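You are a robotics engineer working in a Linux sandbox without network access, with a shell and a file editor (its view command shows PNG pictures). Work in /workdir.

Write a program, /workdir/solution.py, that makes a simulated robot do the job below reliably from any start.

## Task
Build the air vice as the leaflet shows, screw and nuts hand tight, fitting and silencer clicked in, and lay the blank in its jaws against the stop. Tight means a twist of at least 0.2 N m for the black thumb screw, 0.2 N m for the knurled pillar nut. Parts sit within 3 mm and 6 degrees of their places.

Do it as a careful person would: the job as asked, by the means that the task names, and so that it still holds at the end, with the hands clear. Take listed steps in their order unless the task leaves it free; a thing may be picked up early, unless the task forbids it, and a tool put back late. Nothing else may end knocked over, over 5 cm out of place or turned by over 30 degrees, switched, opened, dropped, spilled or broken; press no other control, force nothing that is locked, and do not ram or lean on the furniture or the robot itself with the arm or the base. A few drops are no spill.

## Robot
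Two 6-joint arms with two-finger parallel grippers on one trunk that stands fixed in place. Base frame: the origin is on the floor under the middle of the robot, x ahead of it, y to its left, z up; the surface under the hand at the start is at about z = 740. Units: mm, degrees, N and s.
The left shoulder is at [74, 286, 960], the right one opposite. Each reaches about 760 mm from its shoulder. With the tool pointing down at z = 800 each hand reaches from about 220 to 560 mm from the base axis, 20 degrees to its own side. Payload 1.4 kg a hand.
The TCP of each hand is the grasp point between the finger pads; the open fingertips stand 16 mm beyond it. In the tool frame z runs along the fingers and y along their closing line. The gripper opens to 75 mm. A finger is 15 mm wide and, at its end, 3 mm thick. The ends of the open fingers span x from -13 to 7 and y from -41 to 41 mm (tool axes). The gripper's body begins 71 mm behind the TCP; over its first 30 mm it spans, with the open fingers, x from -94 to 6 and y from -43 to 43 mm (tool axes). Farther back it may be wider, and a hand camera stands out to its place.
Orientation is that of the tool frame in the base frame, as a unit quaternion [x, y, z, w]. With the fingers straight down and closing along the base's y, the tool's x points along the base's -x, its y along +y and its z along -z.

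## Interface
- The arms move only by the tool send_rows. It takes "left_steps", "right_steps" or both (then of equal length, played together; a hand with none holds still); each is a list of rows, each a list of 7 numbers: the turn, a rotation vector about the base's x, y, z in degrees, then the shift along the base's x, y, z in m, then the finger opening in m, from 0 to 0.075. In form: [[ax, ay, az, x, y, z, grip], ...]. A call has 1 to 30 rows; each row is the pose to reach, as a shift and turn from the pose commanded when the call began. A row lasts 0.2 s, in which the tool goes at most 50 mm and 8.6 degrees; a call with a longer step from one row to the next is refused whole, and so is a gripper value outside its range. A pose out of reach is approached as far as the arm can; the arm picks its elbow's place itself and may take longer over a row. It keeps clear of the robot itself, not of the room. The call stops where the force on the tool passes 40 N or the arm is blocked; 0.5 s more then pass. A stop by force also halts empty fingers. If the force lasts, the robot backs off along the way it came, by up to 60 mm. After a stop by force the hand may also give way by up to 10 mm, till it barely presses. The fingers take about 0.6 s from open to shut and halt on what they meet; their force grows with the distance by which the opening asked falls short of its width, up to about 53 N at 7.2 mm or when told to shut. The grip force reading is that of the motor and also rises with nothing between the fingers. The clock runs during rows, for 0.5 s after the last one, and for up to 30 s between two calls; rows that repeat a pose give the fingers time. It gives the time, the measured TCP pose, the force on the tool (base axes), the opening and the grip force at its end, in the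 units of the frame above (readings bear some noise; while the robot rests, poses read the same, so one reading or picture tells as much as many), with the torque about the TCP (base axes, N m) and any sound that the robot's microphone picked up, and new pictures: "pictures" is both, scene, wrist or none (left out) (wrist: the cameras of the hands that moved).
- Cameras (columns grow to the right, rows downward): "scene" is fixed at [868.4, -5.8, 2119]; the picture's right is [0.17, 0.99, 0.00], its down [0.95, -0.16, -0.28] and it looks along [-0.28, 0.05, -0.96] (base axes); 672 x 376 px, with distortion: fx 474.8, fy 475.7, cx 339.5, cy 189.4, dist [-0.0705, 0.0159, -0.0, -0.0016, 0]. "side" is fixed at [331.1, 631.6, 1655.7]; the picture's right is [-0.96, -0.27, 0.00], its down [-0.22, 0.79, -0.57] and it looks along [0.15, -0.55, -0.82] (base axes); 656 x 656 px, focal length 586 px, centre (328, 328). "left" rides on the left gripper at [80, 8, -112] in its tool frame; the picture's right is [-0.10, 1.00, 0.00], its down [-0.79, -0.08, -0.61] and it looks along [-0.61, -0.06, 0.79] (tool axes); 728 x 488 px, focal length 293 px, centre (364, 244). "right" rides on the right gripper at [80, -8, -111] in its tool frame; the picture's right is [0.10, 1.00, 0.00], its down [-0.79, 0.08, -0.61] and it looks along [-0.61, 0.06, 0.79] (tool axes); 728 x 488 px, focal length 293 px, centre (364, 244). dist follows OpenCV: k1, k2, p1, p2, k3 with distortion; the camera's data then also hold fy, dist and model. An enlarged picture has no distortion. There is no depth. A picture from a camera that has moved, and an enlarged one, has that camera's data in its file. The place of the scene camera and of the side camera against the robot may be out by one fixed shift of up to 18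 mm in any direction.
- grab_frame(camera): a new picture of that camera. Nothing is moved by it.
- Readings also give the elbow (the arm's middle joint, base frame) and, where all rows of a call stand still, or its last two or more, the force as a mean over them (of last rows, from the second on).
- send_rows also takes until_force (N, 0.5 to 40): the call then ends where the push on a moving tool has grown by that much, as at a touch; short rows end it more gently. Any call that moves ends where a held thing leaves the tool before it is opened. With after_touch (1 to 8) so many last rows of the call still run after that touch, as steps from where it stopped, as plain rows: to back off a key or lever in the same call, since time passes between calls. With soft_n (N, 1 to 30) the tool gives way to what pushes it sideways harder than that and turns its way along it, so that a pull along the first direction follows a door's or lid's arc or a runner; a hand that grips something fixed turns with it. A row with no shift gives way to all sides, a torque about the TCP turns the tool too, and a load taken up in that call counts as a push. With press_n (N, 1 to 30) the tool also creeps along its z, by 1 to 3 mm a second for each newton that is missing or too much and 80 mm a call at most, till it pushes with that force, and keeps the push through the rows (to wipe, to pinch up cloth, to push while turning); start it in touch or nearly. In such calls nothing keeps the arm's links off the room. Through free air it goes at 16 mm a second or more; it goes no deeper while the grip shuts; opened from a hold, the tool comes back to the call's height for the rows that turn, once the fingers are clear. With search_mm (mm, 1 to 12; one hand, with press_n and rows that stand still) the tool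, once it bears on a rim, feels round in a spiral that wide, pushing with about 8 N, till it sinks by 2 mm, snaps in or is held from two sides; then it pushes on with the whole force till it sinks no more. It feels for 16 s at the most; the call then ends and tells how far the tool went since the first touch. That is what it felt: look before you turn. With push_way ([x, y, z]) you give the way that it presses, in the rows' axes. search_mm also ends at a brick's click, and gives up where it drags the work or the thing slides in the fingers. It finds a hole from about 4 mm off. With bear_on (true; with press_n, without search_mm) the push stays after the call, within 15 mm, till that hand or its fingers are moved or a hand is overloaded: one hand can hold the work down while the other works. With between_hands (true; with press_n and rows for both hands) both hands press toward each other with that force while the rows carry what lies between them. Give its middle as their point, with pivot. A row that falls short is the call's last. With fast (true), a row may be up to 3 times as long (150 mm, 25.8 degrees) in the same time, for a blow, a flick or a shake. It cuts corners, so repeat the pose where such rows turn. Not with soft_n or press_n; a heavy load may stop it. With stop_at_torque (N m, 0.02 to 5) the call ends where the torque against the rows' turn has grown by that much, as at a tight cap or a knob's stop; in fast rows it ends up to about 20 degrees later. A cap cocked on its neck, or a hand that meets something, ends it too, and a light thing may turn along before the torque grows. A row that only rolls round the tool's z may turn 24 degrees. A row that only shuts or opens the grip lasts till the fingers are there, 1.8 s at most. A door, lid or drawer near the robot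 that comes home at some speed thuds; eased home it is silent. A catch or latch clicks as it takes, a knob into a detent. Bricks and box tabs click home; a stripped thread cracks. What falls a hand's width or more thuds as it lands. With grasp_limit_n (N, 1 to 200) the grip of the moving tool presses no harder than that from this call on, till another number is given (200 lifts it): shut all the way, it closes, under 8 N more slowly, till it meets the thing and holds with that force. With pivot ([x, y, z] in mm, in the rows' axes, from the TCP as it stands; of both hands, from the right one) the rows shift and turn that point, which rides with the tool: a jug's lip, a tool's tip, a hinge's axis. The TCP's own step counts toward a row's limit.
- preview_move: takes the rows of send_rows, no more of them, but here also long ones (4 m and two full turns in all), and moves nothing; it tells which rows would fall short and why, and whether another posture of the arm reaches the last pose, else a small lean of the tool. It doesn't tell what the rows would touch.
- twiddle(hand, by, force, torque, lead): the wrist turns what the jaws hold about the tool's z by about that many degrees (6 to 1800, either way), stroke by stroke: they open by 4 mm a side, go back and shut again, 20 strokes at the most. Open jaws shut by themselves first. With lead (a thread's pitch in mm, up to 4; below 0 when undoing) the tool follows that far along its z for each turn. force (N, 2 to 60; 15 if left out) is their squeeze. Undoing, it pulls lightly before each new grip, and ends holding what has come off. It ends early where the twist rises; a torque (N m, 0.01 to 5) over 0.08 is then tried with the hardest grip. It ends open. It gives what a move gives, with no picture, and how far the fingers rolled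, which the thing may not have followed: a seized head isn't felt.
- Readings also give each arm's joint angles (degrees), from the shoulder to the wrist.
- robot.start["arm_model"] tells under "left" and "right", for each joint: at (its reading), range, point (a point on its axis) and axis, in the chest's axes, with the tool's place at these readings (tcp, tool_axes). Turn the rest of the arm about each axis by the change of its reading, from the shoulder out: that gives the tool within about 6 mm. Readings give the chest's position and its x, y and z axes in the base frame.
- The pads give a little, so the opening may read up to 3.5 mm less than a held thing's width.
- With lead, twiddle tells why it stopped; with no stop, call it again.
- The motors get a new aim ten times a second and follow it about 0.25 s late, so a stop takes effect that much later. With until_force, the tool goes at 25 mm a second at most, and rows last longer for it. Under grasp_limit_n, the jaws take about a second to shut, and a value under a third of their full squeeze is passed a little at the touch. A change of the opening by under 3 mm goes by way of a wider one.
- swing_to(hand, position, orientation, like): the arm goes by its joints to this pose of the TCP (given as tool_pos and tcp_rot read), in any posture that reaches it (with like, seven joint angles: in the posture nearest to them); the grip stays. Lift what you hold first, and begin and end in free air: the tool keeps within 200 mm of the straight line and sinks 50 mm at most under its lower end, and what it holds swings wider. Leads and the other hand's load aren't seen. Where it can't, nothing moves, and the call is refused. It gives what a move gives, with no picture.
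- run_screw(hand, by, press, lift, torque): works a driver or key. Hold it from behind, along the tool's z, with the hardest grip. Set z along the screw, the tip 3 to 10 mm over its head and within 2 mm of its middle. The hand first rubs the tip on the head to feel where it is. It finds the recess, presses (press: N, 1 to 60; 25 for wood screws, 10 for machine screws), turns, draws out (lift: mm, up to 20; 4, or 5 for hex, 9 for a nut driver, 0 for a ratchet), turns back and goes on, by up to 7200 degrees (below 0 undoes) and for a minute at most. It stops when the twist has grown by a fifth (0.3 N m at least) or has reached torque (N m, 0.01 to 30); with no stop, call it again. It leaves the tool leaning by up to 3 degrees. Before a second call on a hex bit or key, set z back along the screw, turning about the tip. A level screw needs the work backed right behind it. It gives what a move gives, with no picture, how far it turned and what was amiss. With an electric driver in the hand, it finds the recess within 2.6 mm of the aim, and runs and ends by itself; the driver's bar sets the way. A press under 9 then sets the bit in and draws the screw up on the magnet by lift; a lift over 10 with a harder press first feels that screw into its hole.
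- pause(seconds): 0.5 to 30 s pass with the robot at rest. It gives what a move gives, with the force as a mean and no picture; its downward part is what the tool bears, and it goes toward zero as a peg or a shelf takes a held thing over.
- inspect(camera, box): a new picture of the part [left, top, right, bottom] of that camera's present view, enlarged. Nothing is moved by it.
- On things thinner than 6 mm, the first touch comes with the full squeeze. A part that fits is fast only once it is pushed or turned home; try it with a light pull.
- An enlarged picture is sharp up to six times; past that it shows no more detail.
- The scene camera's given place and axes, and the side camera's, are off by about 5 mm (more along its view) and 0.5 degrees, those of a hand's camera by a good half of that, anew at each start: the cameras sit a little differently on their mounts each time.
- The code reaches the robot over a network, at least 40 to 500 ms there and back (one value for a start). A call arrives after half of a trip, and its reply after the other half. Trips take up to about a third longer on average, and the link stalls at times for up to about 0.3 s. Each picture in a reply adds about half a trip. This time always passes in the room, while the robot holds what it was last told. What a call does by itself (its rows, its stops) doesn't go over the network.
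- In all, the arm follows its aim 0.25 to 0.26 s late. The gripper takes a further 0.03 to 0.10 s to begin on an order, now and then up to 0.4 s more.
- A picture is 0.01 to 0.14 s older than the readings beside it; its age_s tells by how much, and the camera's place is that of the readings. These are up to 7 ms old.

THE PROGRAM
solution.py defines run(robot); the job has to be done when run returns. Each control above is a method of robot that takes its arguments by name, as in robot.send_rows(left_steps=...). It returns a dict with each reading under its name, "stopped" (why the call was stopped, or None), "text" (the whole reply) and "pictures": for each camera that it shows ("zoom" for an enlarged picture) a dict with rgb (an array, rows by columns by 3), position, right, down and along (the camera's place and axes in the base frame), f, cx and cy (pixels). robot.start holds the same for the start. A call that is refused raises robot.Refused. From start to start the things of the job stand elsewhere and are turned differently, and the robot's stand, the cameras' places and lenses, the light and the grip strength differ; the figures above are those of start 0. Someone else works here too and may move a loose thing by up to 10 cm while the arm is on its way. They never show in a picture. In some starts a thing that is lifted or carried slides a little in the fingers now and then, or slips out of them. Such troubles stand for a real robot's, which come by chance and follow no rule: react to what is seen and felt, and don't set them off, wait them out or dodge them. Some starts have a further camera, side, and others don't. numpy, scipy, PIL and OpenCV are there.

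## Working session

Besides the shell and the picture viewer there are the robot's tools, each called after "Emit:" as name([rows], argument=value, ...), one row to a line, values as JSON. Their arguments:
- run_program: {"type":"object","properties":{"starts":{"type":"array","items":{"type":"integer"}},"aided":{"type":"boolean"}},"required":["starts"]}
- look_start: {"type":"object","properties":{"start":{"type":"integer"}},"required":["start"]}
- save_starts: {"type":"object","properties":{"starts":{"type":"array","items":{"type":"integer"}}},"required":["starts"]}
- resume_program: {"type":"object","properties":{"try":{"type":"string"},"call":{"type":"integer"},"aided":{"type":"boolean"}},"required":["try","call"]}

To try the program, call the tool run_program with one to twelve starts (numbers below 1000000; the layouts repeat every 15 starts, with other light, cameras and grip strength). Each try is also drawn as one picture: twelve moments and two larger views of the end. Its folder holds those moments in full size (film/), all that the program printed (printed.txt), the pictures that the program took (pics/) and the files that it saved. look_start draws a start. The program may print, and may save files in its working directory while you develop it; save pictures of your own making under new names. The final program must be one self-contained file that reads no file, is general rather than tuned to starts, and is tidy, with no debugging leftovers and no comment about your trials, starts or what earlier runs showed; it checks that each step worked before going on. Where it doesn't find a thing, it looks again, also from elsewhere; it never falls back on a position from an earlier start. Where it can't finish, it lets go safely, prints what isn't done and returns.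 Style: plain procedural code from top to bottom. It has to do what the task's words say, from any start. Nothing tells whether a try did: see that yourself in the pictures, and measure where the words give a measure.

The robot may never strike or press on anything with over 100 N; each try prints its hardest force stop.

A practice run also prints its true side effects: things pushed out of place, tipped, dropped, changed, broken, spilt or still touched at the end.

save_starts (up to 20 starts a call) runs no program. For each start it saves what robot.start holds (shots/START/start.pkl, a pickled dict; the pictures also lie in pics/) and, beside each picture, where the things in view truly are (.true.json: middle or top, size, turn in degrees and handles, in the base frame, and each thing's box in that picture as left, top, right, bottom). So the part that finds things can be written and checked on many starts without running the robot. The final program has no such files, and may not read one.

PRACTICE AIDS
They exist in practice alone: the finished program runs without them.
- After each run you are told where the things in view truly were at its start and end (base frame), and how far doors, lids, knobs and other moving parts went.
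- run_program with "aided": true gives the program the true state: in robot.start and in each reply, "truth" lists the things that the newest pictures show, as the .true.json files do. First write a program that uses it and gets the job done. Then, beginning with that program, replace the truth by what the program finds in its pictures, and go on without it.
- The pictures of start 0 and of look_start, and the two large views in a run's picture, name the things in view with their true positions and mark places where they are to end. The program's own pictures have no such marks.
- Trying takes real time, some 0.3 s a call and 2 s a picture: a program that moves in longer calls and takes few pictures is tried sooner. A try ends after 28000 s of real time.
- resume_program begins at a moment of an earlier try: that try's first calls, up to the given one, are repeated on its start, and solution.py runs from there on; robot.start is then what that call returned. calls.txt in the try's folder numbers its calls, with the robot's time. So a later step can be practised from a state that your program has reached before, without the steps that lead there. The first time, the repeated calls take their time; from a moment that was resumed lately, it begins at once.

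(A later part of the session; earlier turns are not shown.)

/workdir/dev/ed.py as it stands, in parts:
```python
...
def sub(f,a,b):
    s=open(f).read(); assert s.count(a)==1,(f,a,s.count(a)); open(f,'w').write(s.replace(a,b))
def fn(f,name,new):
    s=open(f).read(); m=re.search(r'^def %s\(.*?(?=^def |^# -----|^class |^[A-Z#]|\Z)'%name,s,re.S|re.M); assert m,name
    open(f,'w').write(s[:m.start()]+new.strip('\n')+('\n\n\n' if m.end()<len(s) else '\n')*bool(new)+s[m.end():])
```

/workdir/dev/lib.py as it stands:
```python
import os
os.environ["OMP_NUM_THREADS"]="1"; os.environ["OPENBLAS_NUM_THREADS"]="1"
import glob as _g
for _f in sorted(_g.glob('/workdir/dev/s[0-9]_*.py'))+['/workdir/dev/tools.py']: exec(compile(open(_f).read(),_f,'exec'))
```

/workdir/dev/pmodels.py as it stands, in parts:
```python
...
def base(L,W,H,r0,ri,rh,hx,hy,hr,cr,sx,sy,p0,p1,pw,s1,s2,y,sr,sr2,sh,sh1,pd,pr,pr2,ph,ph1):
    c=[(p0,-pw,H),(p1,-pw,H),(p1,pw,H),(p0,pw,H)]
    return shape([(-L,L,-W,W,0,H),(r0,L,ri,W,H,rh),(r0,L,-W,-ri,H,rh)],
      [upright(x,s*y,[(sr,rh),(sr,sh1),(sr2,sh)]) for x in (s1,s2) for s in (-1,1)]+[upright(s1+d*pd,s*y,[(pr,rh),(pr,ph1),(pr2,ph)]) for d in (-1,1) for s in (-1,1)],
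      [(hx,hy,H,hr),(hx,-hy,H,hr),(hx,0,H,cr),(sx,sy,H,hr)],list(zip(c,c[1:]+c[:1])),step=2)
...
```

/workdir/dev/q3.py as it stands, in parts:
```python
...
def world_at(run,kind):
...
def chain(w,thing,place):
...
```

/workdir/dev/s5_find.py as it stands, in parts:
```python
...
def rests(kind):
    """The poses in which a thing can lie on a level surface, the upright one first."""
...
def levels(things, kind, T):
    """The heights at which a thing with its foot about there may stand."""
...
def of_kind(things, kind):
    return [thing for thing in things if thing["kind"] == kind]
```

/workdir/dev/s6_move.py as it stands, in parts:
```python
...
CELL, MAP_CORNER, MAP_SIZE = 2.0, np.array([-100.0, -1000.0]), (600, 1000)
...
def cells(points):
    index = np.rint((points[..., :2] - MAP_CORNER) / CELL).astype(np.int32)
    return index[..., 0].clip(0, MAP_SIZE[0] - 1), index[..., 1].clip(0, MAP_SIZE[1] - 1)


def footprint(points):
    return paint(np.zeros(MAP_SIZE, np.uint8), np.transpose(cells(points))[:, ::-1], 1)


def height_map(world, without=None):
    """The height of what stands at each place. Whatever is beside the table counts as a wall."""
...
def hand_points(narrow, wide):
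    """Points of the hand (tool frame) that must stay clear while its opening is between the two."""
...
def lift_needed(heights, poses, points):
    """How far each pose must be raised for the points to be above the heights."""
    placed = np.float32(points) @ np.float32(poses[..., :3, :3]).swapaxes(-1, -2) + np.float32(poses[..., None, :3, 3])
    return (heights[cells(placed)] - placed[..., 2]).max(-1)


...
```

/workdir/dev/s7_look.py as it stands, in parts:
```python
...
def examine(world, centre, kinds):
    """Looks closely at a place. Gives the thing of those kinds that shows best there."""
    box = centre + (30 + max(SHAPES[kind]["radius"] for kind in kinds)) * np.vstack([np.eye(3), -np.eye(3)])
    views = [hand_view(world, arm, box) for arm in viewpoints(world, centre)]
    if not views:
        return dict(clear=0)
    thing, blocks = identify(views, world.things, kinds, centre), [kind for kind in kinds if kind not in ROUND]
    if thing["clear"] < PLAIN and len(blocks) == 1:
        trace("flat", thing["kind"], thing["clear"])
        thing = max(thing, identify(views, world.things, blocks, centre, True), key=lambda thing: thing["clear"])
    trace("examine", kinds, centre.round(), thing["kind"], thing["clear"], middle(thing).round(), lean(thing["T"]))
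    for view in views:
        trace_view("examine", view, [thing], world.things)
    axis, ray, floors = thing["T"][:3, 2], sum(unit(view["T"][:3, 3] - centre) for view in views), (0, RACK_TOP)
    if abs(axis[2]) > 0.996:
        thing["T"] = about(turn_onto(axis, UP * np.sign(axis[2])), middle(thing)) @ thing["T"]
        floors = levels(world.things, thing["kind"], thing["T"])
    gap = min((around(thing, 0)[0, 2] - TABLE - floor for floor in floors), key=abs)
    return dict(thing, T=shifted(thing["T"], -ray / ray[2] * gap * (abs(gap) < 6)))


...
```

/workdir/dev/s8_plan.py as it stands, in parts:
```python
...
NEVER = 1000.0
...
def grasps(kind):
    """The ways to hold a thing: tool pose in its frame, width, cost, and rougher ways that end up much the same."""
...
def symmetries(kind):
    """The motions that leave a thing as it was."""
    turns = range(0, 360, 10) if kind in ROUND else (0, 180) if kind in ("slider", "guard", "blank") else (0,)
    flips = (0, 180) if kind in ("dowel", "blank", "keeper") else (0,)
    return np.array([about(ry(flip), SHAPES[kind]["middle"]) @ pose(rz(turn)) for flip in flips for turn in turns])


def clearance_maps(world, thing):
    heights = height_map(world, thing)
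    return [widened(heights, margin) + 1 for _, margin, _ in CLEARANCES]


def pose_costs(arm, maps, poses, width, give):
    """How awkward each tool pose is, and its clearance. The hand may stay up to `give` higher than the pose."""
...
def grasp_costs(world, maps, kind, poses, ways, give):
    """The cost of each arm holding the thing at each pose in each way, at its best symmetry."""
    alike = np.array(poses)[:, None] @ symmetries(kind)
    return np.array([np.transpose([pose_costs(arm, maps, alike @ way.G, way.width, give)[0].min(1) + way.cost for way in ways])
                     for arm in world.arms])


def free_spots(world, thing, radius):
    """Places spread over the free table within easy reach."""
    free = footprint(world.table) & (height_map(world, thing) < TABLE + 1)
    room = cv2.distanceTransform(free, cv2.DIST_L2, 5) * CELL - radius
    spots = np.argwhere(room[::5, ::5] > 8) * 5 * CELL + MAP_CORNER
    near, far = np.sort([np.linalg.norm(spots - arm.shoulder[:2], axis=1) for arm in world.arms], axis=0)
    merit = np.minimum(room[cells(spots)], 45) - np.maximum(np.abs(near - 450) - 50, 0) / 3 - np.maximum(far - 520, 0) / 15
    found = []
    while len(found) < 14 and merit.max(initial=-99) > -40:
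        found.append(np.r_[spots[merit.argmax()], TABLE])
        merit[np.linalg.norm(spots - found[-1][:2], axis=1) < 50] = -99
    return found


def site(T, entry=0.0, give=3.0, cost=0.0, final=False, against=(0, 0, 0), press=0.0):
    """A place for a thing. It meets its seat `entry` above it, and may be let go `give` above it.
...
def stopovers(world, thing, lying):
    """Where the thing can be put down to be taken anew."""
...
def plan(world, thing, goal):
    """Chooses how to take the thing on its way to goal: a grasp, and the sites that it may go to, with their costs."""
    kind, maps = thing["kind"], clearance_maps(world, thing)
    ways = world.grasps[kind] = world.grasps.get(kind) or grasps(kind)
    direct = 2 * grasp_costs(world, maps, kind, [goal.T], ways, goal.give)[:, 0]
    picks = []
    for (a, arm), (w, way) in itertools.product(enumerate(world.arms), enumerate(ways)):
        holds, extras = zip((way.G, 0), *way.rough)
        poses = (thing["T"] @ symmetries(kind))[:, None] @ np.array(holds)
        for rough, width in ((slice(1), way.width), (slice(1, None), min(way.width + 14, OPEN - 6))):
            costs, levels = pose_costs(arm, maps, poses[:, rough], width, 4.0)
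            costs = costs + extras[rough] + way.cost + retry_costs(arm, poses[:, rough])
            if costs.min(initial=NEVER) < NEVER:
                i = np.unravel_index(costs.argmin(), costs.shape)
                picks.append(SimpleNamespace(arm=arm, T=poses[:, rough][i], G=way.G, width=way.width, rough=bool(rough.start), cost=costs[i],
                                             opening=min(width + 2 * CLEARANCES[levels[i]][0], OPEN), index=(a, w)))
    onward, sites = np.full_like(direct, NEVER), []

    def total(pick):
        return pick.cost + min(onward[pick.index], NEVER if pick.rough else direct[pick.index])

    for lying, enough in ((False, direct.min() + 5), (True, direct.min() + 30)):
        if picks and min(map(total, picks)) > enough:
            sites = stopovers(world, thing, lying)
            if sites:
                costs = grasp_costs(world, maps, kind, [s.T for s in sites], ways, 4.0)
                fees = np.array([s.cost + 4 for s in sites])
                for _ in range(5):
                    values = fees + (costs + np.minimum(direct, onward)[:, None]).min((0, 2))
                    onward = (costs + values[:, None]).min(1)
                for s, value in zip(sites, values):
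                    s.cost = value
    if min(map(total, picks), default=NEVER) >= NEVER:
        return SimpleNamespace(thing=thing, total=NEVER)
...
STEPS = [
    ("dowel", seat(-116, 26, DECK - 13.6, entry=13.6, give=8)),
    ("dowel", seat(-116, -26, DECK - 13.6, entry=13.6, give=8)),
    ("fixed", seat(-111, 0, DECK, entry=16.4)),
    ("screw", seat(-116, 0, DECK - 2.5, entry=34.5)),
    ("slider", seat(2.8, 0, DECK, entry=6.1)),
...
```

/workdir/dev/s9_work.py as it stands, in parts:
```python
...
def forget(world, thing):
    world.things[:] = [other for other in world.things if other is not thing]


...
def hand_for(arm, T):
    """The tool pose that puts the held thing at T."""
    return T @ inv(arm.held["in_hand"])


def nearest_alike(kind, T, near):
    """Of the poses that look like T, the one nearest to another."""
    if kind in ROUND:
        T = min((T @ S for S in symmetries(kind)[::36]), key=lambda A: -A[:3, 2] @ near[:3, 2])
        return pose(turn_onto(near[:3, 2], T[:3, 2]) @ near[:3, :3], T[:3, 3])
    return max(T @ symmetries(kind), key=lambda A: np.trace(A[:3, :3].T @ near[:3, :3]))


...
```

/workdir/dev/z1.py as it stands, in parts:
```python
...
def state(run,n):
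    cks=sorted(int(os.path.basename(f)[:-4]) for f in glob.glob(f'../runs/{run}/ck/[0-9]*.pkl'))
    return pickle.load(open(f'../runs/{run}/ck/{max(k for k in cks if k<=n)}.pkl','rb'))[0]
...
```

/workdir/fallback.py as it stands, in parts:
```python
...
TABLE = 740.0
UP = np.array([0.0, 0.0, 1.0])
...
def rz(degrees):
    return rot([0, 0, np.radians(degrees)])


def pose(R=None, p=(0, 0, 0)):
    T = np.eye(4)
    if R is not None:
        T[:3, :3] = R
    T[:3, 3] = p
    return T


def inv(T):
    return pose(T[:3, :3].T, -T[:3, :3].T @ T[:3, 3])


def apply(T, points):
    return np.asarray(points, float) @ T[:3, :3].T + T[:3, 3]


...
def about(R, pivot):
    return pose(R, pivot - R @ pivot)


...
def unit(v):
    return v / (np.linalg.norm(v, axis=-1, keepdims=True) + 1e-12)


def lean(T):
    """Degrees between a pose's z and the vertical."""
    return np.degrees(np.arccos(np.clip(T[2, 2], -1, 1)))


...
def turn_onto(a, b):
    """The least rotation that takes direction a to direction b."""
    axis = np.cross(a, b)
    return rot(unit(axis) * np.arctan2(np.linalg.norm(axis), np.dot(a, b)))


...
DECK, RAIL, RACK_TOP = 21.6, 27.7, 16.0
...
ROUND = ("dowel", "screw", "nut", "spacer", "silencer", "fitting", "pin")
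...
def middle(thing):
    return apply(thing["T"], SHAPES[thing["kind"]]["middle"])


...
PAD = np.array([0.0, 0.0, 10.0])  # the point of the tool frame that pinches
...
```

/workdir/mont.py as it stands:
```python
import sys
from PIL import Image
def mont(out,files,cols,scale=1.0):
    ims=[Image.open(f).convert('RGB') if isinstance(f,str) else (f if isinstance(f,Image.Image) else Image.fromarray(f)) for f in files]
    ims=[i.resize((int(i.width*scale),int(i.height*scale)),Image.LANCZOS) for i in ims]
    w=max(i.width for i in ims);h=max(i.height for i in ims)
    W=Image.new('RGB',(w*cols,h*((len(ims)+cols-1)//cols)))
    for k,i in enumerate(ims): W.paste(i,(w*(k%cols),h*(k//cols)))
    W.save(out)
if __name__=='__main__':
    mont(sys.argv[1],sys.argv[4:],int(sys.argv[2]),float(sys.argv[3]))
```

View /workdir/v/m.png

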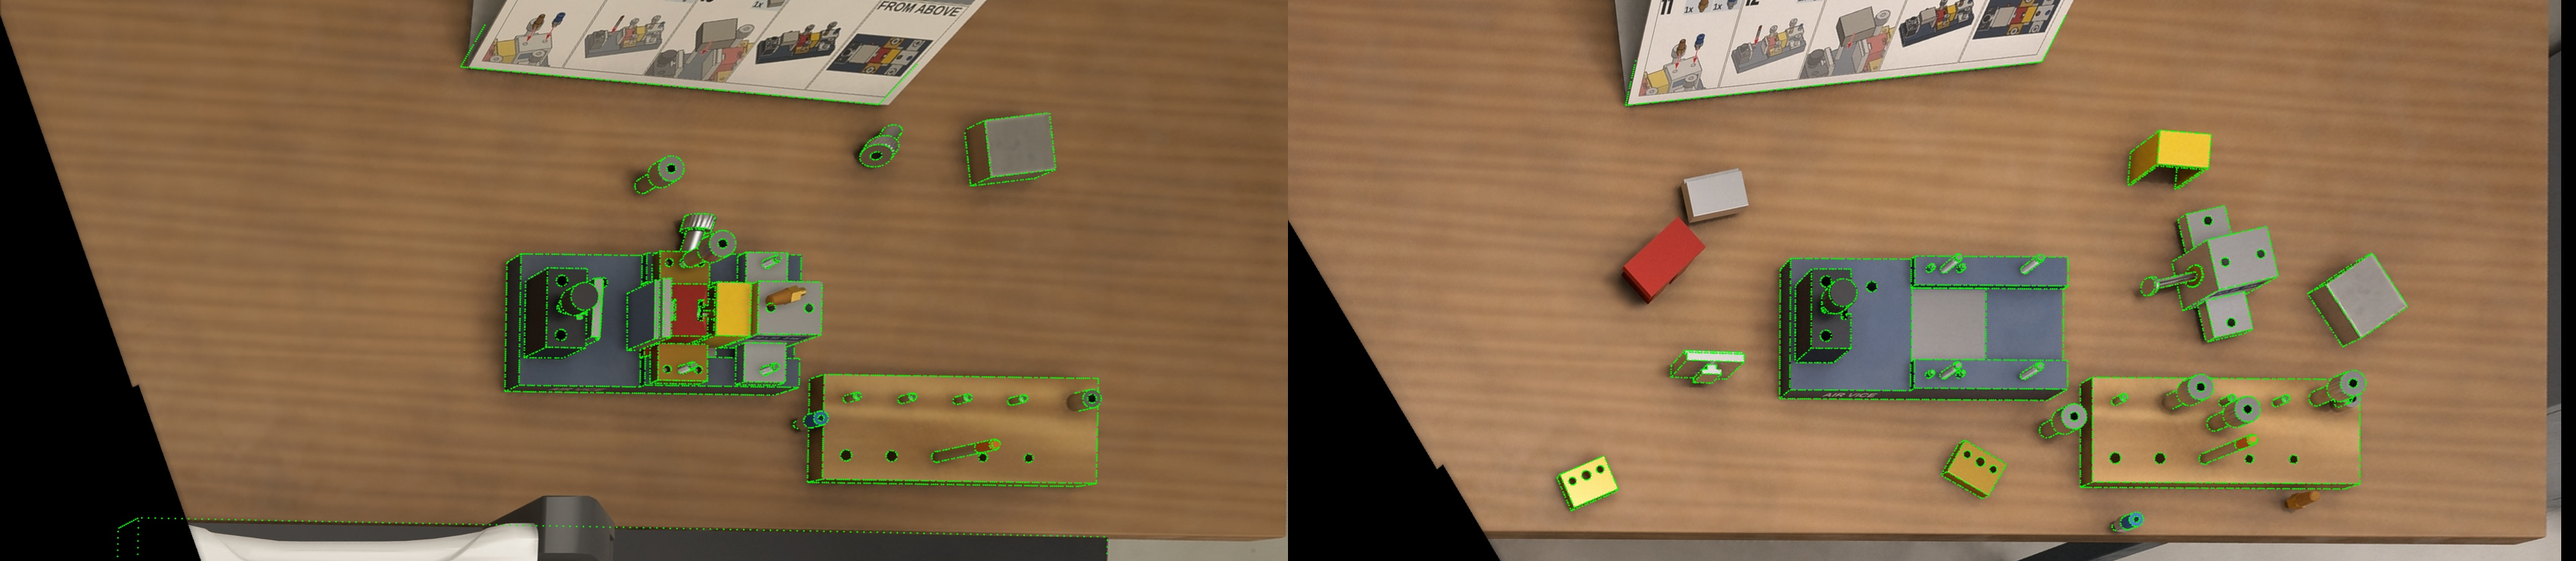

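```bash
cd /workdir/dev; grep -h "HOME? dowel" ../runs/05[3-6]*/log.txt ../runs/061*/log.txt | awk '{print $6}' | sort -n | tr '\n' ' '; echo; sed -n '/^def height_map/,/^def way_to/p' s6_move.py | head -90; cat > q4.py <<'E'
from z1 import *
import lib
from q3 import chain
def case(run,n,kind,T,k):
    w=state(run,n); w.grasps={}
    for a in w.arms: a.local=np.eye(4); a.failures=[]
    g=[t for t in w.ghosts if t['kind']==kind][-1]; th=dict(g); w.things.append(th)
    print(run,kind,middle(th),lean(th['T']),apply(inv(w.base['T']),middle(th)),[np.linalg.norm(middle(th)-a.shoulder) for a in w.arms])
    return w,th,STEPS[k][1]
if __name__=='__main__':
  for a in (('061_start115',100,'dowel',None,1),('061_start111',768,'soft',None,13),('061_start122',240,'dowel',None,1)):
    w,th,pl=case(*a)
    maps=clearance_maps(w,th); ways=grasps(th['kind'])
    c=grasp_costs(w,maps,th['kind'],[th['T']],ways,4.0); print(' pick',np.sort(c.ravel())[:5], (c<NEVER).sum())
    goal=w.base['T']@pl.T; d=grasp_costs(w,maps,th['kind'],[goal],ways,pl.give); print(' direct',np.sort(d.ravel())[:3],(d<NEVER).sum())
    print(chain(w,th,pl))
E
python3 q4.py
```

```text
0.35 0.35 0.36 0.37 0.39 0.44 0.49 0.50 0.52 0.55 0.60 0.74 0.77 0.81 0.84 0.84 0.85 0.85 0.85 0.86 0.86 0.86 0.86 0.87 0.87 0.87 0.89 0.89 0.89 0.89 0.89 0.89 0.90 0.90 0.90 0.91 0.92 0.92 0.92 0.93 0.93 0.95 0.96 0.96 
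def height_map(world, without=None):
    """The height of what stands at each place. Whatever is beside the table counts as a wall."""
    heights = np.full(MAP_SIZE, TABLE, np.float32)
    x, y = (MAP_CORNER[i] + CELL * np.arange(MAP_SIZE[i]) for i in (0, 1))
    low, high = world.table.min(0), world.table.max(0)
    heights[np.ix_(x > low[0] + 60, (y < low[1] - 35) | (y > high[1] + 35))] = WALL
    for thing in world.things:
        model = SHAPES[thing["kind"]]
        for piece, planes in zip(model["pieces"], model["planes"] @ inv(thing["T"])) if thing is not without else ():
            rows, columns = cells(apply(thing["T"], piece))
            window = np.s_[rows.min():rows.max() + 1, columns.min():columns.max() + 1]
            mask = paint(np.zeros(heights[window].shape, np.uint8), np.c_[columns - columns.min(), rows - rows.min()], 1)
            top = apply(thing["T"], piece)[:, 2].max()
            for a, b, c, d in planes[planes[:, 2] > 0.3]:
                top = np.minimum(top, -(a * x[window[0], None] + b * y[window[1]] + d) / c)
            heights[window] = np.maximum(heights[window], top * mask)
    return heights


def widened(heights, margin):
    size = 2 * int(margin / CELL) + 1
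    return cv2.dilate(heights, cv2.getStructuringElement(cv2.MORPH_ELLIPSE if size < 15 else cv2.MORPH_RECT, (size, size)))


def hand_points(narrow, wide):
    """Points of the hand (tool frame) that must stay clear while its opening is between the two."""
    points = []
    for z, x0, thickness in FINGER:
        across = np.linspace(narrow / 2 + 1, wide / 2 + thickness, int((wide - narrow + 2 * thickness) / 20) + 2)
        points += itertools.product(np.linspace(x0, 6.5, int((6 - x0) / 11) + 2), np.r_[across, -across], [z])
    points += itertools.product((-99, 9), np.linspace(-46, 46, 7), (-68, -90))
    points += itertools.product(range(-81, 0, 18), (-46, 46), (-68, -90))
    ball = unit(np.array(list(itertools.product((-1, 0, 1), repeat=3)), float))
    camera = np.vstack([(87, 0, -118) + ball * (22, 28, 22), (48, 0, -118) + ball[::2] * 18])
    wrist = [drum(radius, z, z - 25, -44) for radius, z in ((38, -110), (46, -160), (50, -210))]
    return np.vstack([points, camera, *wrist])


def lift_needed(heights, poses, points):
    """How far each pose must be raised for the points to be above the heights."""
    placed = np.float32(points) @ np.float32(poses[..., :3, :3]).swapaxes(-1, -2) + np.float32(poses[..., None, :3, 3])
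    return (heights[cells(placed)] - placed[..., 2]).max(-1)


# ---------------------------------------------------------------- moving

class Trouble(Exception):
    """A step did not work out."""


class Blocked(Trouble):
    """A move was cut short by what the hand met."""


def take(world, reply):
    """Notes the readings of a reply."""
    for arm in world.arms:
        angles = np.delete(reply[arm.name + "_joint angles"], 2) - (0, 0, 0, 0, 90, 0)
        angles = angles * (-arm.side, 1, 1, 1, -arm.side, -arm.side)
        T, J = tool_pose(arm, angles)
        arm.angles = angles + np.linalg.pinv(J[:3]) @ (reply[arm.name + "_tool_pos"] - T[:3, 3])
        arm.opening = reply[arm.name + "_opening"]
        arm.force, arm.moment = np.array(reply[arm.name + "_force"]), np.array(reply[arm.name + "_moment"])
    for sound in re.findall("snap|click|pop", " ".join(re.findall("heard:.*", reply["text"]))):
        world.clicked = sound != "pop"
    return reply


def strain(arm, angles, wrench):
    """How far each joint's command must lead for the tool to exert a force (N) and torque (N mm)."""
    return tool_pose(arm, angles)[1].T @ wrench / STIFFNESS


def follow(world, arm, aims, skips=2):
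    """Sends tool poses with their openings, a row each, or several where the step is too long.

    Where the arm falls short of a row, it goes on with the next, a few times.
    """
    rows = [(arm.sent, arm.grip, None)]
    for T, grip, *_ in aims:
        last = rows[-1][0]
        step = pose_twist(T @ inv(last), last[:3, 3])
        count = int(max(np.linalg.norm(step[:3]) / 140, np.degrees(np.linalg.norm(step[3:])) / 25)) + 1
        rows += [(twist_pose(step * (i + 1) / count, last[:3, 3]) @ last, grip, step / count) for i in range(count)]
    ends = list(range(len(rows), 1, -30))[::-1]
    for first, end in zip([1] + ends, ends):
        steps = [np.r_[np.degrees(rotvec(T[:3, :3] @ arm.sent[:3, :3].T)), (T - arm.sent)[:3, 3] / 1000, grip / 1000].tolist()
                 for T, grip, _ in rows[first:end]]
        reply = take(world, world.robot.send_rows(**{arm.name + "_steps": steps}, fast=True))
        short = re.search(r"as far as the arm can: row (\d+).*short by ([\d.]+) mm and ([\d.]+) degrees", reply["text"])
061_start115 dowel [572.08 274.96 762.26] 95.83669644542111 [-77.82 -20.58  22.26] [np.float64(549.5059085476631), np.float64(794.9287902600639)]
 pick [1000. 1000. 1000. 1000. 1000.] 0
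 direct [0.02 0.02 0.03] 23
 NEVER [1s]
061_start111 soft [499.78 210.25 766.5 ] 89.77625970811542 [-54.7  -27.55  26.44] [np.float64(488.7807080653324), np.float64(700.8630666456946)]
 pick [1000. 1000. 1000. 1000. 1000.] 0
 direct [1.34 1.58 1.58] 33
 NEVER [2s]Traceback (most recent call last):
  File "/workdir/dev/q4.py", line 12, in <module>
    w,th,pl=case(*a)
            ~~~~^^^^
  File "/workdir/dev/q4.py", line 7, in case
    g=[t for t in w.ghosts if t['kind']==kind][-1]; th=dict(g); w.things.append(th)
      ~~~~~~~~~~~~~~~~~~~~~~~~~~~~~~~~~~~~~~~~^^^^
IndexError: list index out of range
```

```bash
cd /workdir; W=150 dev/G 061_start122 63 320 bear height peck bearings vice alight gripped held site| head -50; ls runs/061_start122/o | grep examine | head -4;  W=150 dev/G 061_start167 760 830 bear height peck bearings vice alight gripped held site| head -20
```

```text
65 DROP dowel [410. 2. 813.]
65 TROUBLE drop
77 group base 0.89 0 [0.1 0.37 -0. -0.01 0.01 -0.]
77 group rack 0.98 0 [0.06 0.02 0. 0. -0. 0.03]
82 examine ['dowel'] [281. -393. 798.] dowel 0.38 [294. -374. 825.] 29.62
89 examine ['dowel'] [250. 509. 758.] dowel 0.34 [273. 523. 778.] 146.98
96 examine ['dowel'] [271. -465. 798.] dowel 0.33 [296. -489. 817.] 44.20
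100 examine ['dowel'] [267. -346. 798.] dowel 0.33 [246. -321. 808.] 34.61
104 examine ['dowel'] [502. -132. 758.] dowel 0.91 [512. -115. 745.] 90.08
104 nudge dowel right -13.18 [-49. -12. 0.] [20. 58. 68. 36. 8. 55.] 20.00 [30. 4. 0.]
106 closely dowel 0.80 109 [0.93 0.53 -1.54 2.99 -1.44 2.83]
108 nudged [-45.24 -12.1 -1.95] [-0.8 -0.1 -0.6]
111 closely dowel 0.86 82 [14.7 -12.16 -0.31 -0.3 -0.59 -2.74]
111 nudge dowel right -11.54 [-40. -39. 0.] [29. 57. 75. 33. 11. -39.] 20.00 [15. 18. -1.]
113 closely dowel 0.87 124 [-1.57 0.06 -0.07 -1.53 1.92 -0.07]
115 nudged [-39. -36.1 -2.21] [1.6 1.3 -0.8]
118 closely dowel 0.88 95 [21.9 -6.57 -1.2 1.29 -2.49 11.92]
118 plan cylinder right rough pick 4.57 direct 3.49 0.03 via 5.79 tilt 49.81 J3 93.30
120 closely cylinder 0.97 451 [-1.13 -1.7 0.11 0.06 0.06 -0.]
129 nudge dowel right -8.59 [-28. -41. 0.] [15. 44. 101. 17. 3. 86.] 20.00 [8. 20. -1.]
131 closely dowel 0.87 107 [-1.42 0.72 -0.4 0.04 1.12 1.18]
133 nudged [-26.39 -40.61 1.08] [1.4 0.2 -1.2]
136 closely dowel 0.84 92 [7.33 -1.82 -0.34 -1.01 -0.6 13.66]
136 plan nut right pick 0.00 direct 0.00 0.00 via 1000.00 tilt 0.35 J3 129.47
138 closely nut 0.90 172 [0.48 -2.59 -0.85 0.16 -0.35 -0.35]
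147 plan fitting right pick 0.00 direct 0.00 0.00 via 1000.00 tilt 0.06 J3 132.00
149 closely fitting 0.91 111 [0.74 -1.71 0.15 -0.1 -0.45 0.01]
155 rack 0.95 677 [1.61 -1.55 -0.44 0.01 -0.5 0.06]
159 nudge dowel right -3.11 [-18. -53. 0.] [26. 47. 94. 23. 12. -51.] 20.00 [6. 22. -1.]
161 closely dowel 0.89 125 [0.21 -0.39 -0.58 -3.61 -0.41 -1.12]
163 nudged [-18.45 -52.02 -1.64] [-1.2 -0.9 -0.3]
166 closely dowel 0.82 101 [18. 10.4 -0.16 0.98 0.19 11.74]
166 nudge dowel right -7.52 [-31. -39. 0.] [22. 50. 89. 26. 12. -52.] 20.00 [21. 22. -1.]
168 closely dowel 0.78 136 [-0.9 0.28 -0.67 8.74 3.98 0.86]
170 nudged [-30.42 -38.05 -1.3] [2.2 0.9 -1.5]
173 closely dowel 0.75 100 [14.84 -2.72 2.53 4.82 3.21 -8.5]
173 plan nut right pick 0.00 direct 0.00 0.00 via 1000.00 tilt 0.20 J3 124.21
175 closely nut 0.91 171 [-0.14 -3.3 -0.62 -0.24 -0.48 -0.01]
183 nudge dowel right -15.50 [-54. -13. 0.] [12. 50. 86. 28. 10. -12.] 20.00 [34. 6. 0.]
185 closely dowel 0.83 114 [-0.51 0.99 -0.34 0.37 -1.4 0.18]
187 nudged [-48.84 -12.22 1.68] [-3.6 -1.4 -0.2]
188 nudged [-55.04 -13.03 1.76] [-1.8 -0.8 0.]
191 closely dowel 0.74 97 [-4.28 -2.95 -0.5 -12.24 -4.27 2.41]
191 plan fitting right pick -0.00 direct 0.00 0.00 via 1000.00 tilt 0.00 J3 140.59
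193 closely fitting 0.93 111 [-0.87 -1.2 -0.11 -0.11 -0.25 -0.]
201 nudge dowel right -15.22 [-54. -16. 0.] [14. 42. 102. 21. 11. -25.] 20.00 [34. 8. -0.]
203 closely dowel 0.64 110 [-0.18 0.2 -0.61 -1.09 0.09 0.62]
205 nudged [-49.19 -14.37 2.56] [-1.4 -0.4 -0.3]
208 closely dowel 0.69 92 [-3.53 -0.9 -0.04 0.33 0.81 -3.37]
208 nudge dowel right -14.50 [-49. -12. 0.] [5. 28. 131. 5. 9. 103.] 20.00 [26. 13. -1.]
0082_8_examine.jpg
0082_9_examine.jpg
0089_10_examine.jpg
0089_11_examine.jpg
763 DROP keeper [437. -99. 827.]
763 TROUBLE drop
775 group base 0.85 0 [0.02 0.06 -0. 0.01 -0. 0.04]
775 group rack 0.92 0 [-0.01 -0.01 -0. -0. -0. -0.03]
775 gone silencer 0.17 [195. -493. 774.]
780 flat silencer 0.19
780 examine ['keeper', 'silencer'] [463. -468. 758.] keeper 0.34 [484. -444. 780.] 142.30
787 flat keeper 0.28
787 examine ['keeper', 'silencer'] [360. 208. 758.] keeper 0.28 [360. 183. 771.] 89.50
794 flat silencer 0.35
794 examine ['keeper', 'silencer'] [538. -61. 787.] keeper 0.42 [558. -46. 811.] 34.75
798 flat keeper 0.23
798 examine ['keeper', 'silencer'] [531. -18. 758.] keeper 0.23 [552. 2. 779.] 88.83
802 examine ['keeper', 'silencer'] [214. -464. 758.] silencer 0.79 [195. -496. 764.] 1.13
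809 flat keeper 0.66
809 examine ['keeper'] [411. 307. 758.] keeper 0.66 [392. 285. 771.] 84.65
816 flat keeper 0.21
816 examine ['keeper'] [509. -699. 758.] keeper 0.42 [521. -731. 779.] 71.15
820 flat keeper 0.28
820 examine ['keeper'] [318. -493. 760.] keeper 0.28 [320. -512. 775.] 92.66
```

```bash
cd /workdir/dev; cat > q5.py <<'E'
from z1 import *
import lib
from q3 import chain
for n in (105,160):
    w=state('061_start122',n); w.grasps={}
    for a in w.arms: a.local=np.eye(4); a.failures=[]
    th=[t for t in of_kind(w.things,'dowel') if not t.get('home')][0]; pl=STEPS[1][1]
    print(middle(th),lean(th['T']),th['T'][:3,2])
    maps=clearance_maps(w,th); ways=grasps(th['kind'])
    c=grasp_costs(w,maps,th['kind'],[th['T']],ways,4.0); print(' pick',np.sort(c.ravel())[:5], (c<NEVER).sum(), np.flatnonzero(c.min(0)[0]<NEVER))
    goal=w.base['T']@pl.T; d=grasp_costs(w,maps,th['kind'],[goal],ways,pl.give); print(' direct',np.sort(d.ravel())[:3],(d<NEVER).sum(1).sum(1),np.flatnonzero(d.min(0)[0]<NEVER))
    s=stopovers(w,th,True); print(len(s), np.array(free_spots(w,th,35))[:,:2].tolist())
    e=grasp_costs(w,maps,'dowel',[x.T for x in s if abs(x.T[2,2])>.99],ways,4.0); print(' upright',[np.flatnonzero(e[a].min(0)<NEVER) for a in (0,1)])
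    print(chain(w,th,pl))
E
python3 q5.py; cd ..; python3 mont.py v/m.png 1 0.8 runs/061_start122/o/0077*again.jpg
```

```text
[ 511.87 -114.64  744.95] 90.08445359232711 [ 0.96 -0.28 -0.  ]
 pick [3.78 6.25 6.38 7.91 8.54] 5 [18 19 20 55 56]
 direct [0. 0. 0.] [23 22] [26 27 28 29 30 31 32 33 34 35 36 37 38 39 40 41 42 43 44 45 46 47 48]
282 [[440.0, 170.0], [520.0, -110.0], [490.0, 170.0], [520.0, -160.0], [470.0, 220.0], [540.0, 160.0], [520.0, -60.0], [520.0, -210.0], [520.0, 210.0], [480.0, 270.0], [530.0, 260.0], [470.0, 320.0], [520.0, 310.0], [460.0, 370.0]]
 upright [array([ 0,  1,  2,  3,  4,  5,  6,  7,  8,  9, 10, 27, 28, 29, 30, 31, 32, 33, 34, 35, 36, 37, 38, 39, 40, 41, 42, 43, 44, 45, 46, 47, 65, 66, 67, 68, 69, 70, 71]), array([ 0,  1,  2,  3,  4,  5,  6,  7,  8,  9, 10, 27, 28, 29, 30, 31, 32, 33, 34, 35, 36, 37, 38, 39, 40, 41, 42, 43, 44, 45, 46, 47, 65, 66, 67, 68, 69, 70, 71])]
 NEVER [7s]
[ 476.3  -196.05  744.95] 88.59538632788814 [0.98 0.19 0.02]
 pick [2.08 2.5  2.62 3.08 3.6 ] 9 [16 17 18 19 52 53 54 55 56]
 direct [0. 0. 0.] [23 22] [26 27 28 29 30 31 32 33 34 35 36 37 38 39 40 41 42 43 44 45 46 47 48]
281 [[520.0, -110.0], [520.0, -160.0], [520.0, -60.0], [460.0, 330.0], [510.0, 320.0], [460.0, 380.0], [560.0, 320.0], [510.0, 370.0], [380.0, 100.0], [440.0, 430.0], [440.0, -330.0], [440.0, -430.0], [490.0, 420.0], [550.0, 400.0]]
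 upright [array([ 0,  1,  2,  3,  4,  5,  6,  7,  8,  9, 10, 27, 28, 29, 30, 31, 32, 33, 34, 35, 36, 37, 38, 39, 40, 41, 42, 43, 44, 45, 46, 47, 65, 66, 67, 68, 69, 70, 71]), array([ 0,  1,  2,  3,  4,  5,  6,  7,  8,  9, 10, 27, 28, 29, 30, 31, 32, 33, 34, 35, 36, 37, 38, 39, 40, 41, 42, 43, 44, 45, 46, 47, 65, 66, 67, 68, 69, 70, 71])]
 NEVER [7s]
```

View /workdir/v/m.png

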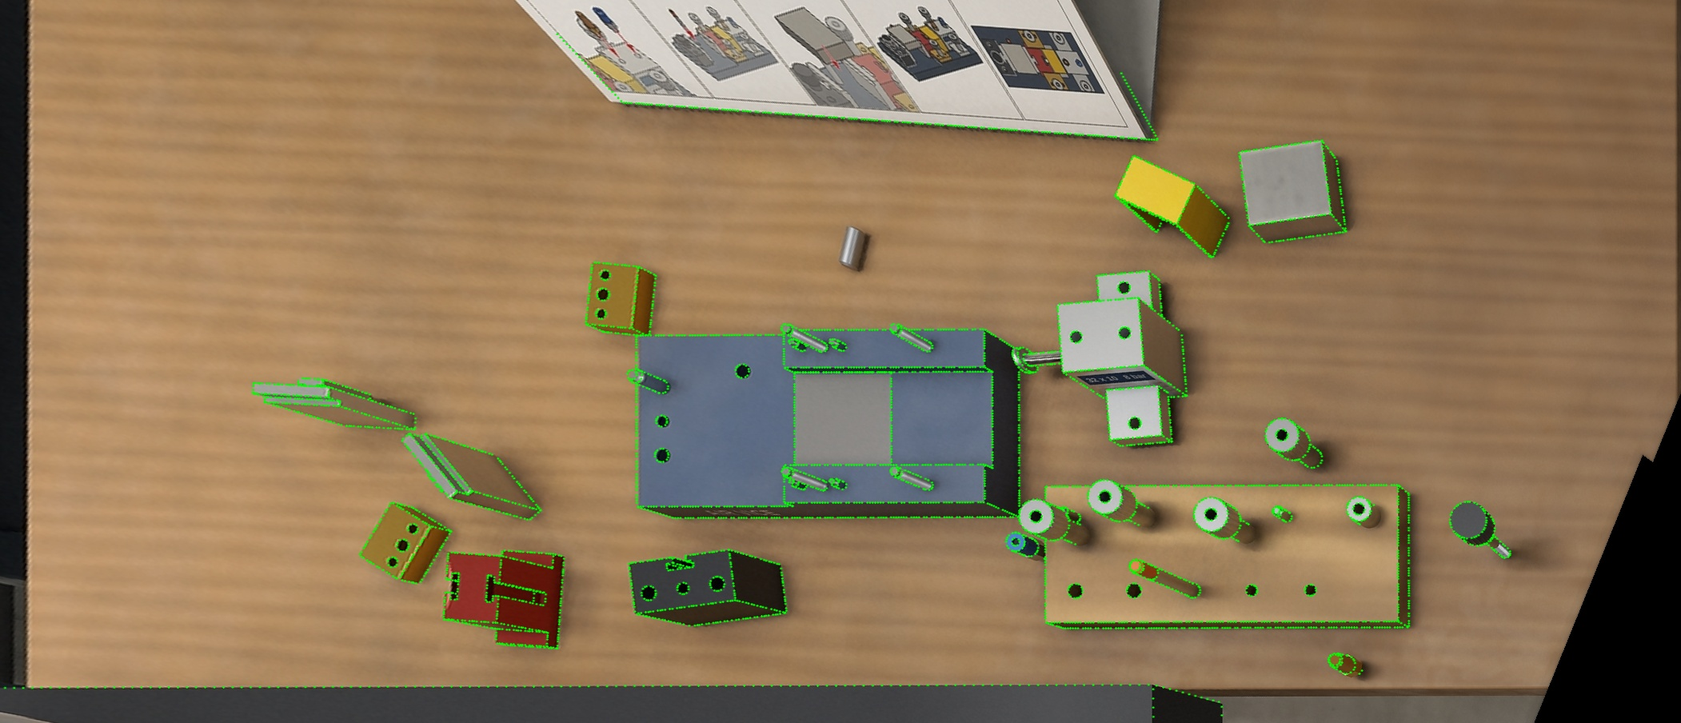

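```bash
cd /workdir/dev; cat ed.py | head -20; sed -n '/^def on_level/,/^def /p;/^def edge_scores/,/^def /p' s[35]*.py; sed -n '/^def cells/,/^def height_map/p' s6_move.py; cat R; python3 - <<'E'
from ed import *
sub('s7_look.py','''    axis, ray, floors = thing["T"][:3, 2], sum(unit(view["T"][:3, 3] - centre) for view in views), (0, RACK_TOP)
    if abs(axis[2]) > 0.996:
        thing["T"] = about(turn_onto(axis, UP * np.sign(axis[2])), middle(thing)) @ thing["T"]
        floors = levels(world.things, thing["kind"], thing["T"])
''','''    axis, ray = thing["T"][:3, 2], sum(unit(view["T"][:3, 3] - centre) for view in views)
    floors = {0, height_map(world)[cells(middle(thing))] - TABLE}
    if abs(axis[2]) > (0.996 if thing["kind"] in ROUND else 0.9995):
        thing["T"] = about(turn_onto(axis, UP * np.sign(axis[2])), middle(thing)) @ thing["T"]
        floors = levels(world.things, thing["kind"], thing["T"]) | {floor for floor in floors if floor > RACK_TOP + 1}
''')
fn('s8_plan.py','free_spots','''def free_spots(world, thing, radius):
    """Places spread over the free table within easy reach, by choice with room before them for a slanting hand's camera."""
    free = np.uint8(height_map(world, thing) < TABLE + 1)
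    space, room = (cv2.distanceTransform(mask, cv2.DIST_L2, 5) * CELL for mask in (free, free & footprint(world.table)))
    spots = np.argwhere(room[::5, ::5] > radius + 8) * 5 * CELL + MAP_CORNER
    ways = np.array([arm.shoulder[:2] - spots for arm in world.arms])
    lengths = np.linalg.norm(ways, axis=2)
    handy = np.minimum(space[cells(spots + 160 * unit(ways))], 50) / 2 - np.maximum(np.abs(lengths - 450) - 50, 0) / 3
    merit = np.minimum(room[cells(spots)] - radius, 45) + handy.max(0) - np.maximum(lengths.max(0) - 520, 0) / 15
    found = []
    while len(found) < 14 and merit.max(initial=-99) > -40:
        found.append(np.r_[spots[merit.argmax()], TABLE])
        merit[np.linalg.norm(spots - found[-1][:2], axis=1) < 50] = -99
    return found
''')
E
python3 q5.py | cut -c1-300
```

```text
import re
def sub(f,a,b):
    s=open(f).read(); assert s.count(a)==1,(f,a,s.count(a)); open(f,'w').write(s.replace(a,b))
def fn(f,name,new):
    s=open(f).read(); m=re.search(r'^def %s\(.*?(?=^def |^# -----|^class |^[A-Z#]|\Z)'%name,s,re.S|re.M); assert m,name
    open(f,'w').write(s[:m.start()]+new.strip('\n')+('\n\n\n' if m.end()<len(s) else '\n')*bool(new)+s[m.end():])
def on_level(view, pixel, z):
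    ray = sight(view, pixel)
    return view["T"][:3, 3] + ray * (z - view["T"][2, 3]) / min(ray[2], -0.02)


def middle(thing):
def edge_scores(view, points, directions, level, reach):
    """How well the edge points match the picture for each shift (in pixels of that level)."""
    stride = len(points) // 200 + 1
    at, normals = edge_normals(view, points[::stride], directions[::stride])
    channels = np.rint(np.arctan2(normals[:, 1], normals[:, 0]) * 8 / np.pi).astype(int) % 8
    maps, total = edge_maps(view, level), np.zeros((2 * reach + 1,) * 2, np.uint16)
    for channel, (u, v) in zip(channels, np.rint(at / 2 ** level - reach).astype(int).tolist()):
        u0, u1, v0, v1 = max(u, 0), min(u + len(total), maps.shape[2]), max(v, 0), min(v + len(total), maps.shape[1])
        if u0 < u1 and v0 < v1:
            total[v0 - v:v1 - v, u0 - u:u1 - u] += maps[channel, v0:v1, u0:u1]
    return total / (255 * len(at))


def search(things, views, blockers, prior, pivot, tries, level=1):
def cells(points):
    index = np.rint((points[..., :2] - MAP_CORNER) / CELL).astype(np.int32)
    return index[..., 0].clip(0, MAP_SIZE[0] - 1), index[..., 1].clip(0, MAP_SIZE[1] - 1)


def footprint(points):
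    return paint(np.zeros(MAP_SIZE, np.uint8), np.transpose(cells(points))[:, ::-1], 1)


def height_map(world, without=None):
#!/bin/bash
# R run call first last : solution.py that resumes steps first..last
cat > /workdir/solution.py <<F
import sys
sys.path.insert(0,'/workdir/dev')
from lib import *
def run(robot):
    LIMIT.update(real=${REAL:-1500},troubles=${TR:-4})
    world=restore(Spy(robot),'$1',$2)
    try:
        $5
        for k in range($3,$4+1): print(k,fit_part(world,*STEPS[k]))
    except Cap: print('CAPPED')
F
[ 511.87 -114.64  744.95] 90.08445359232711 [ 0.96 -0.28 -0.  ]
 pick [3.78 6.25 6.38 7.91 8.54] 5 [18 19 20 55 56]
 direct [0. 0. 0.] [23 22] [26 27 28 29 30 31 32 33 34 35 36 37 38 39 40 41 42 43 44 45 46 47 48]
282 [[480.0, 290.0], [460.0, 340.0], [500.0, 170.0], [510.0, 350.0], [560.0, 140.0], [450.0, 390.0], [500.0, 230.0], [500.0, 400.0], [440.0, 440.0], [550.0, 380.0], [490.0, 450.0], [240.0, -160.0], [540.0, 430.0], [410.0, 480.0]]
 upright [array([ 0,  1,  2,  3,  4,  5,  6,  7,  8,  9, 10, 27, 28, 29, 30, 31, 32, 33, 34, 35, 36, 37, 38, 39, 40, 41, 42, 43, 44, 45, 46, 47, 65, 66, 67, 68, 69, 70, 71]), array([ 0,  1,  2,  3,  4,  5,  6,  7,  8,  9, 10, 27, 28, 29, 30, 31, 32, 33, 34, 35, 36, 37, 38, 39, 40, 41, 42, 43, 44, 45
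 NEVER [8s]
[ 476.3  -196.05  744.95] 88.59538632788814 [0.98 0.19 0.02]
 pick [2.08 2.5  2.62 3.08 3.6 ] 9 [16 17 18 19 52 53 54 55 56]
 direct [0. 0. 0.] [23 22] [26 27 28 29 30 31 32 33 34 35 36 37 38 39 40 41 42 43 44 45 46 47 48]
281 [[460.0, 330.0], [460.0, 380.0], [510.0, 350.0], [440.0, 430.0], [510.0, 400.0], [560.0, 360.0], [420.0, 480.0], [490.0, 450.0], [240.0, -160.0], [540.0, 440.0], [410.0, 390.0], [390.0, 110.0], [520.0, -110.0], [590.0, 320.0]]
 upright [array([ 0,  1,  2,  3,  4,  5,  6,  7,  8,  9, 10, 27, 28, 29, 30, 31, 32, 33, 34, 35, 36, 37, 38, 39, 40, 41, 42, 43, 44, 45, 46, 47, 65, 66, 67, 68, 69, 70, 71]), array([ 0,  1,  2,  3,  4,  5,  6,  7,  8,  9, 10, 27, 28, 29, 30, 31, 32, 33, 34, 35, 36, 37, 38, 39, 40, 41, 42, 43, 44, 45
 NEVER [8s]
```

```bash
cd /workdir/dev; cat > q6.py <<'E'
from z1 import *
w=state('061_start122',105); w.grasps={}
for a in w.arms: a.local=np.eye(4); a.failures=[]
th=[t for t in of_kind(w.things,'dowel') if not t.get('home')][0]; pl=STEPS[1][1]
maps=clearance_maps(w,th); ways=grasps(th['kind'])
s=[x for x in stopovers(w,th,True) if abs(x.T[2,2])<.9]
print(rests('dowel')[1], s[0].T)
e=grasp_costs(w,maps,'dowel',[x.T for x in s],ways,4.0).reshape(2,14,-1,len(ways)).min(2)
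for i,sp in enumerate(free_spots(w,th,35)): print(sp[:2],[np.flatnonzero(e[a,i,:36]<NEVER).tolist() for a in (0,1)])
for k in (24,25,26,27,28): 
    T=s[0].T@symmetries('dowel')@ways[k].G; T=T[T[:,2,2].argmin()]; print(k,180-lean(T),lift_needed(np.full(MAP_SIZE,TABLE+1),T,hand_points(10,16)))
E
python3 q6.py
```

```text
[[ 0.    0.   -1.   15.  ]
 [ 0.    1.    0.    0.  ]
 [ 1.    0.    0.    4.83]
 [ 0.    0.    0.    1.  ]] [[  0.     0.    -1.   495.  ]
 [  0.     1.     0.   290.  ]
 [  1.     0.     0.   744.83]
 [  0.     0.     0.     1.  ]]
[480. 290.] [[14, 15, 16, 17, 18, 19, 20, 21], []]
[460. 340.] [[14, 15, 16, 17, 18, 19, 20, 21], []]
[500. 170.] [[14, 15, 16, 17, 18, 19, 20, 21], []]
[510. 350.] [[14, 15, 16, 17, 18, 19, 20, 21], []]
[560. 140.] [[14, 15, 16, 17, 18, 19, 20, 21], []]
[450. 390.] [[14, 15, 16, 17, 18, 19, 20, 21], []]
[500. 230.] [[14, 15, 16, 17, 18, 19, 20, 21], []]
[500. 400.] [[14, 15, 16, 17, 18, 19, 20, 21], []]
[440. 440.] [[14, 15, 16, 17, 18, 19, 20, 21], []]
[550. 380.] [[14, 15, 16, 17, 18, 19, 20, 21], []]
[490. 450.] [[14, 15, 16, 17, 18, 19, 20, 21], []]
[ 240. -160.] [[14, 16, 17, 18, 19, 20, 21], [14, 15, 16, 17, 18, 19, 20, 21]]
[540. 430.] [[14, 15, 16, 17, 18, 19, 20, 21], []]
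[410. 480.] [[14, 15, 16, 17, 18, 19, 20, 21], []]
24 29.99999999990999 4.61651611328125
25 34.99999999990999 4.8134765625
26 39.99999999990999 4.94476318359375
27 44.99999999990999 5.00921630859375
28 49.99999999990996 5.00640869140625
```

```bash
cd /workdir/dev; W=150 ./G 061_start227 74 137 bear height peck bearings vice alight gripped held closely | head -20; python3 - <<'E'
from ed import *
sub('s8_plan.py','''    kind, maps = thing["kind"], clearance_maps(world, thing)
    ways = world.grasps''','''    kind, maps, give = thing["kind"], clearance_maps(world, thing), 5.5 if thing["kind"] in ("dowel", "pin") else 4.0
    ways = world.grasps''')
sub('s8_plan.py','poses[:, rough], width, 4.0)','poses[:, rough], width, give)')
sub('s8_plan.py','[s.T for s in sites], ways, 4.0)','[s.T for s in sites], ways, give)')
E
python3 q5.py | grep -v -E "upright|direct|^28"; python3 q3.py 056_start86 dowel pin
```

```text
75 DROP dowel [407. -510. 800.]
75 TROUBLE drop
86 group base 0.94 0 [-0.06 0.24 0. -0.04 -0.01 0.08]
86 group rack 0.92 0 [0.1 0.5 -0. -0. 0. 0.07]
86 gone nut 0.25 [347. -478. 759.]
91 examine ['nut', 'dowel'] [355. -491. 758.] nut 0.85 [348. -478. 759.] 2.51
95 examine ['dowel'] [406. -540. 758.] dowel 0.63 [409. -560. 746.] 90.29
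99 examine ['dowel'] [200. -8. 758.] dowel 0.39 [174. -6. 743.] 90.32
103 examine ['dowel'] [296. -511. 762.] dowel 0.31 [306. -510. 782.] 130.92
107 examine ['dowel'] [276. -384. 798.] dowel 0.38 [293. -374. 816.] 150.47
111 examine ['dowel'] [273. -246. 758.] dowel 0.16 [294. -266. 758.] 43.43
115 examine ['dowel'] [185. -483. 758.] dowel 0.28 [171. -468. 749.] 76.00
119 examine ['dowel'] [347. -450. 758.] dowel 0.15 [348. -445. 766.] 138.44
119 plan dowel right pick 0.11 direct 0.19 0.00 via 1000.00 tilt 24.96 J3 64.49
124 site True 0.19 [405. 8. 748.] gap 9
136 HOME? dowel 0.90 95 [-0.41 0.01 -0.41 0.36 0.05 -0.]
136 DONE dowel
136 plan nut right pick 0.00 direct 0.00 0.00 via 1000.00 tilt 0.12 J3 134.70
[ 511.87 -114.64  744.95] 90.08445359232711 [ 0.96 -0.28 -0.  ]
 pick [3.78 6.25 6.38 7.91 8.54] 5 [18 19 20 55 56]
 r2/11>10(-00) l3/40>50=1 [10s]
[ 476.3  -196.05  744.95] 88.59538632788814 [0.98 0.19 0.02]
 pick [2.08 2.5  2.62 3.08 3.6 ] 9 [16 17 18 19 52 53 54 55 56]
 r1/4>0(-00) l3/40>50=1 [9s]
dowel [1. 0. 0.] [440. 430.]  l3/50>40=2 [3s]
dowel [ 0.  0. -1.] [440. 430.]  l0/0>0=0 [1s]
pin [1. 0. 0.] [300. 120.]  NOSITE [2s]
pin [ 0.  0. -1.] [300. 120.]  l0/50>25(0+0) l2/35>55=1 [7s]
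```

```bash
cd /workdir/dev; cat > q7.py <<'E'
from q3 import *
w=world_at('056_start86','pin'); place=STEPS[17][1]
thing=[t for t in of_kind(w.things,'pin') if not t.get('home')][0]
spot=free_spots(w,thing,45)[0]
thing['T']=pose(rz(30),spot)@rests('pin')[1]
goal=SimpleNamespace(**dict(vars(place),T=w.base['T']@place.T))
p=plan(w,thing,goal); print(p.rough,p.cost,p.total,p.index,len(p.sites),180-lean(p.T),p.width)
print(inv(p.T)@thing['T'], inv(p.G))
forget(w,thing); p.arm.held=thing; thing['in_hand']=inv(p.T)@thing['T']
if p.rough: thing['in_hand']=about((nearest_alike('pin',inv(p.G),thing['in_hand'])@inv(thing['in_hand']))[:3,:3],PAD)@thing['in_hand']
print(thing['in_hand'])
some=[s for s in p.sites if not s.final]
if some:
  alike = np.array([s.T for s in some])[:, None] @ symmetries('pin')
  c,l=pose_costs(p.arm,clearance_maps(w,None),hand_for(p.arm,alike),10,5); print(c.min(), min(s.cost for s in some))
  c,l=pose_costs(p.arm,clearance_maps(w,None),hand_for(p.arm,alike),10,6); print(c.min())
E
python3 q7.py
```

```text
True 12.899378052202092 18.935242345392655 (0, 49) 3 26.805957118462942 10
[[ 0.45  0.18 -0.88 28.89]
 [-0.06 -0.97 -0.23  7.74]
 [-0.89  0.16 -0.42 26.45]
 [ 0.    0.    0.    1.  ]] [[-0.42  0.   -0.91 45.32]
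 [ 0.    1.    0.    0.  ]
 [ 0.91  0.   -0.42 31.13]
 [ 0.    0.    0.    1.  ]]
[[ 0.42 -0.03 -0.91 29.91]
 [-0.06 -1.   -0.   -0.25]
 [-0.9   0.06 -0.42 26.43]
 [ 0.    0.    0.    1.  ]]
1000.0 4.000000452195613
1000.0
```

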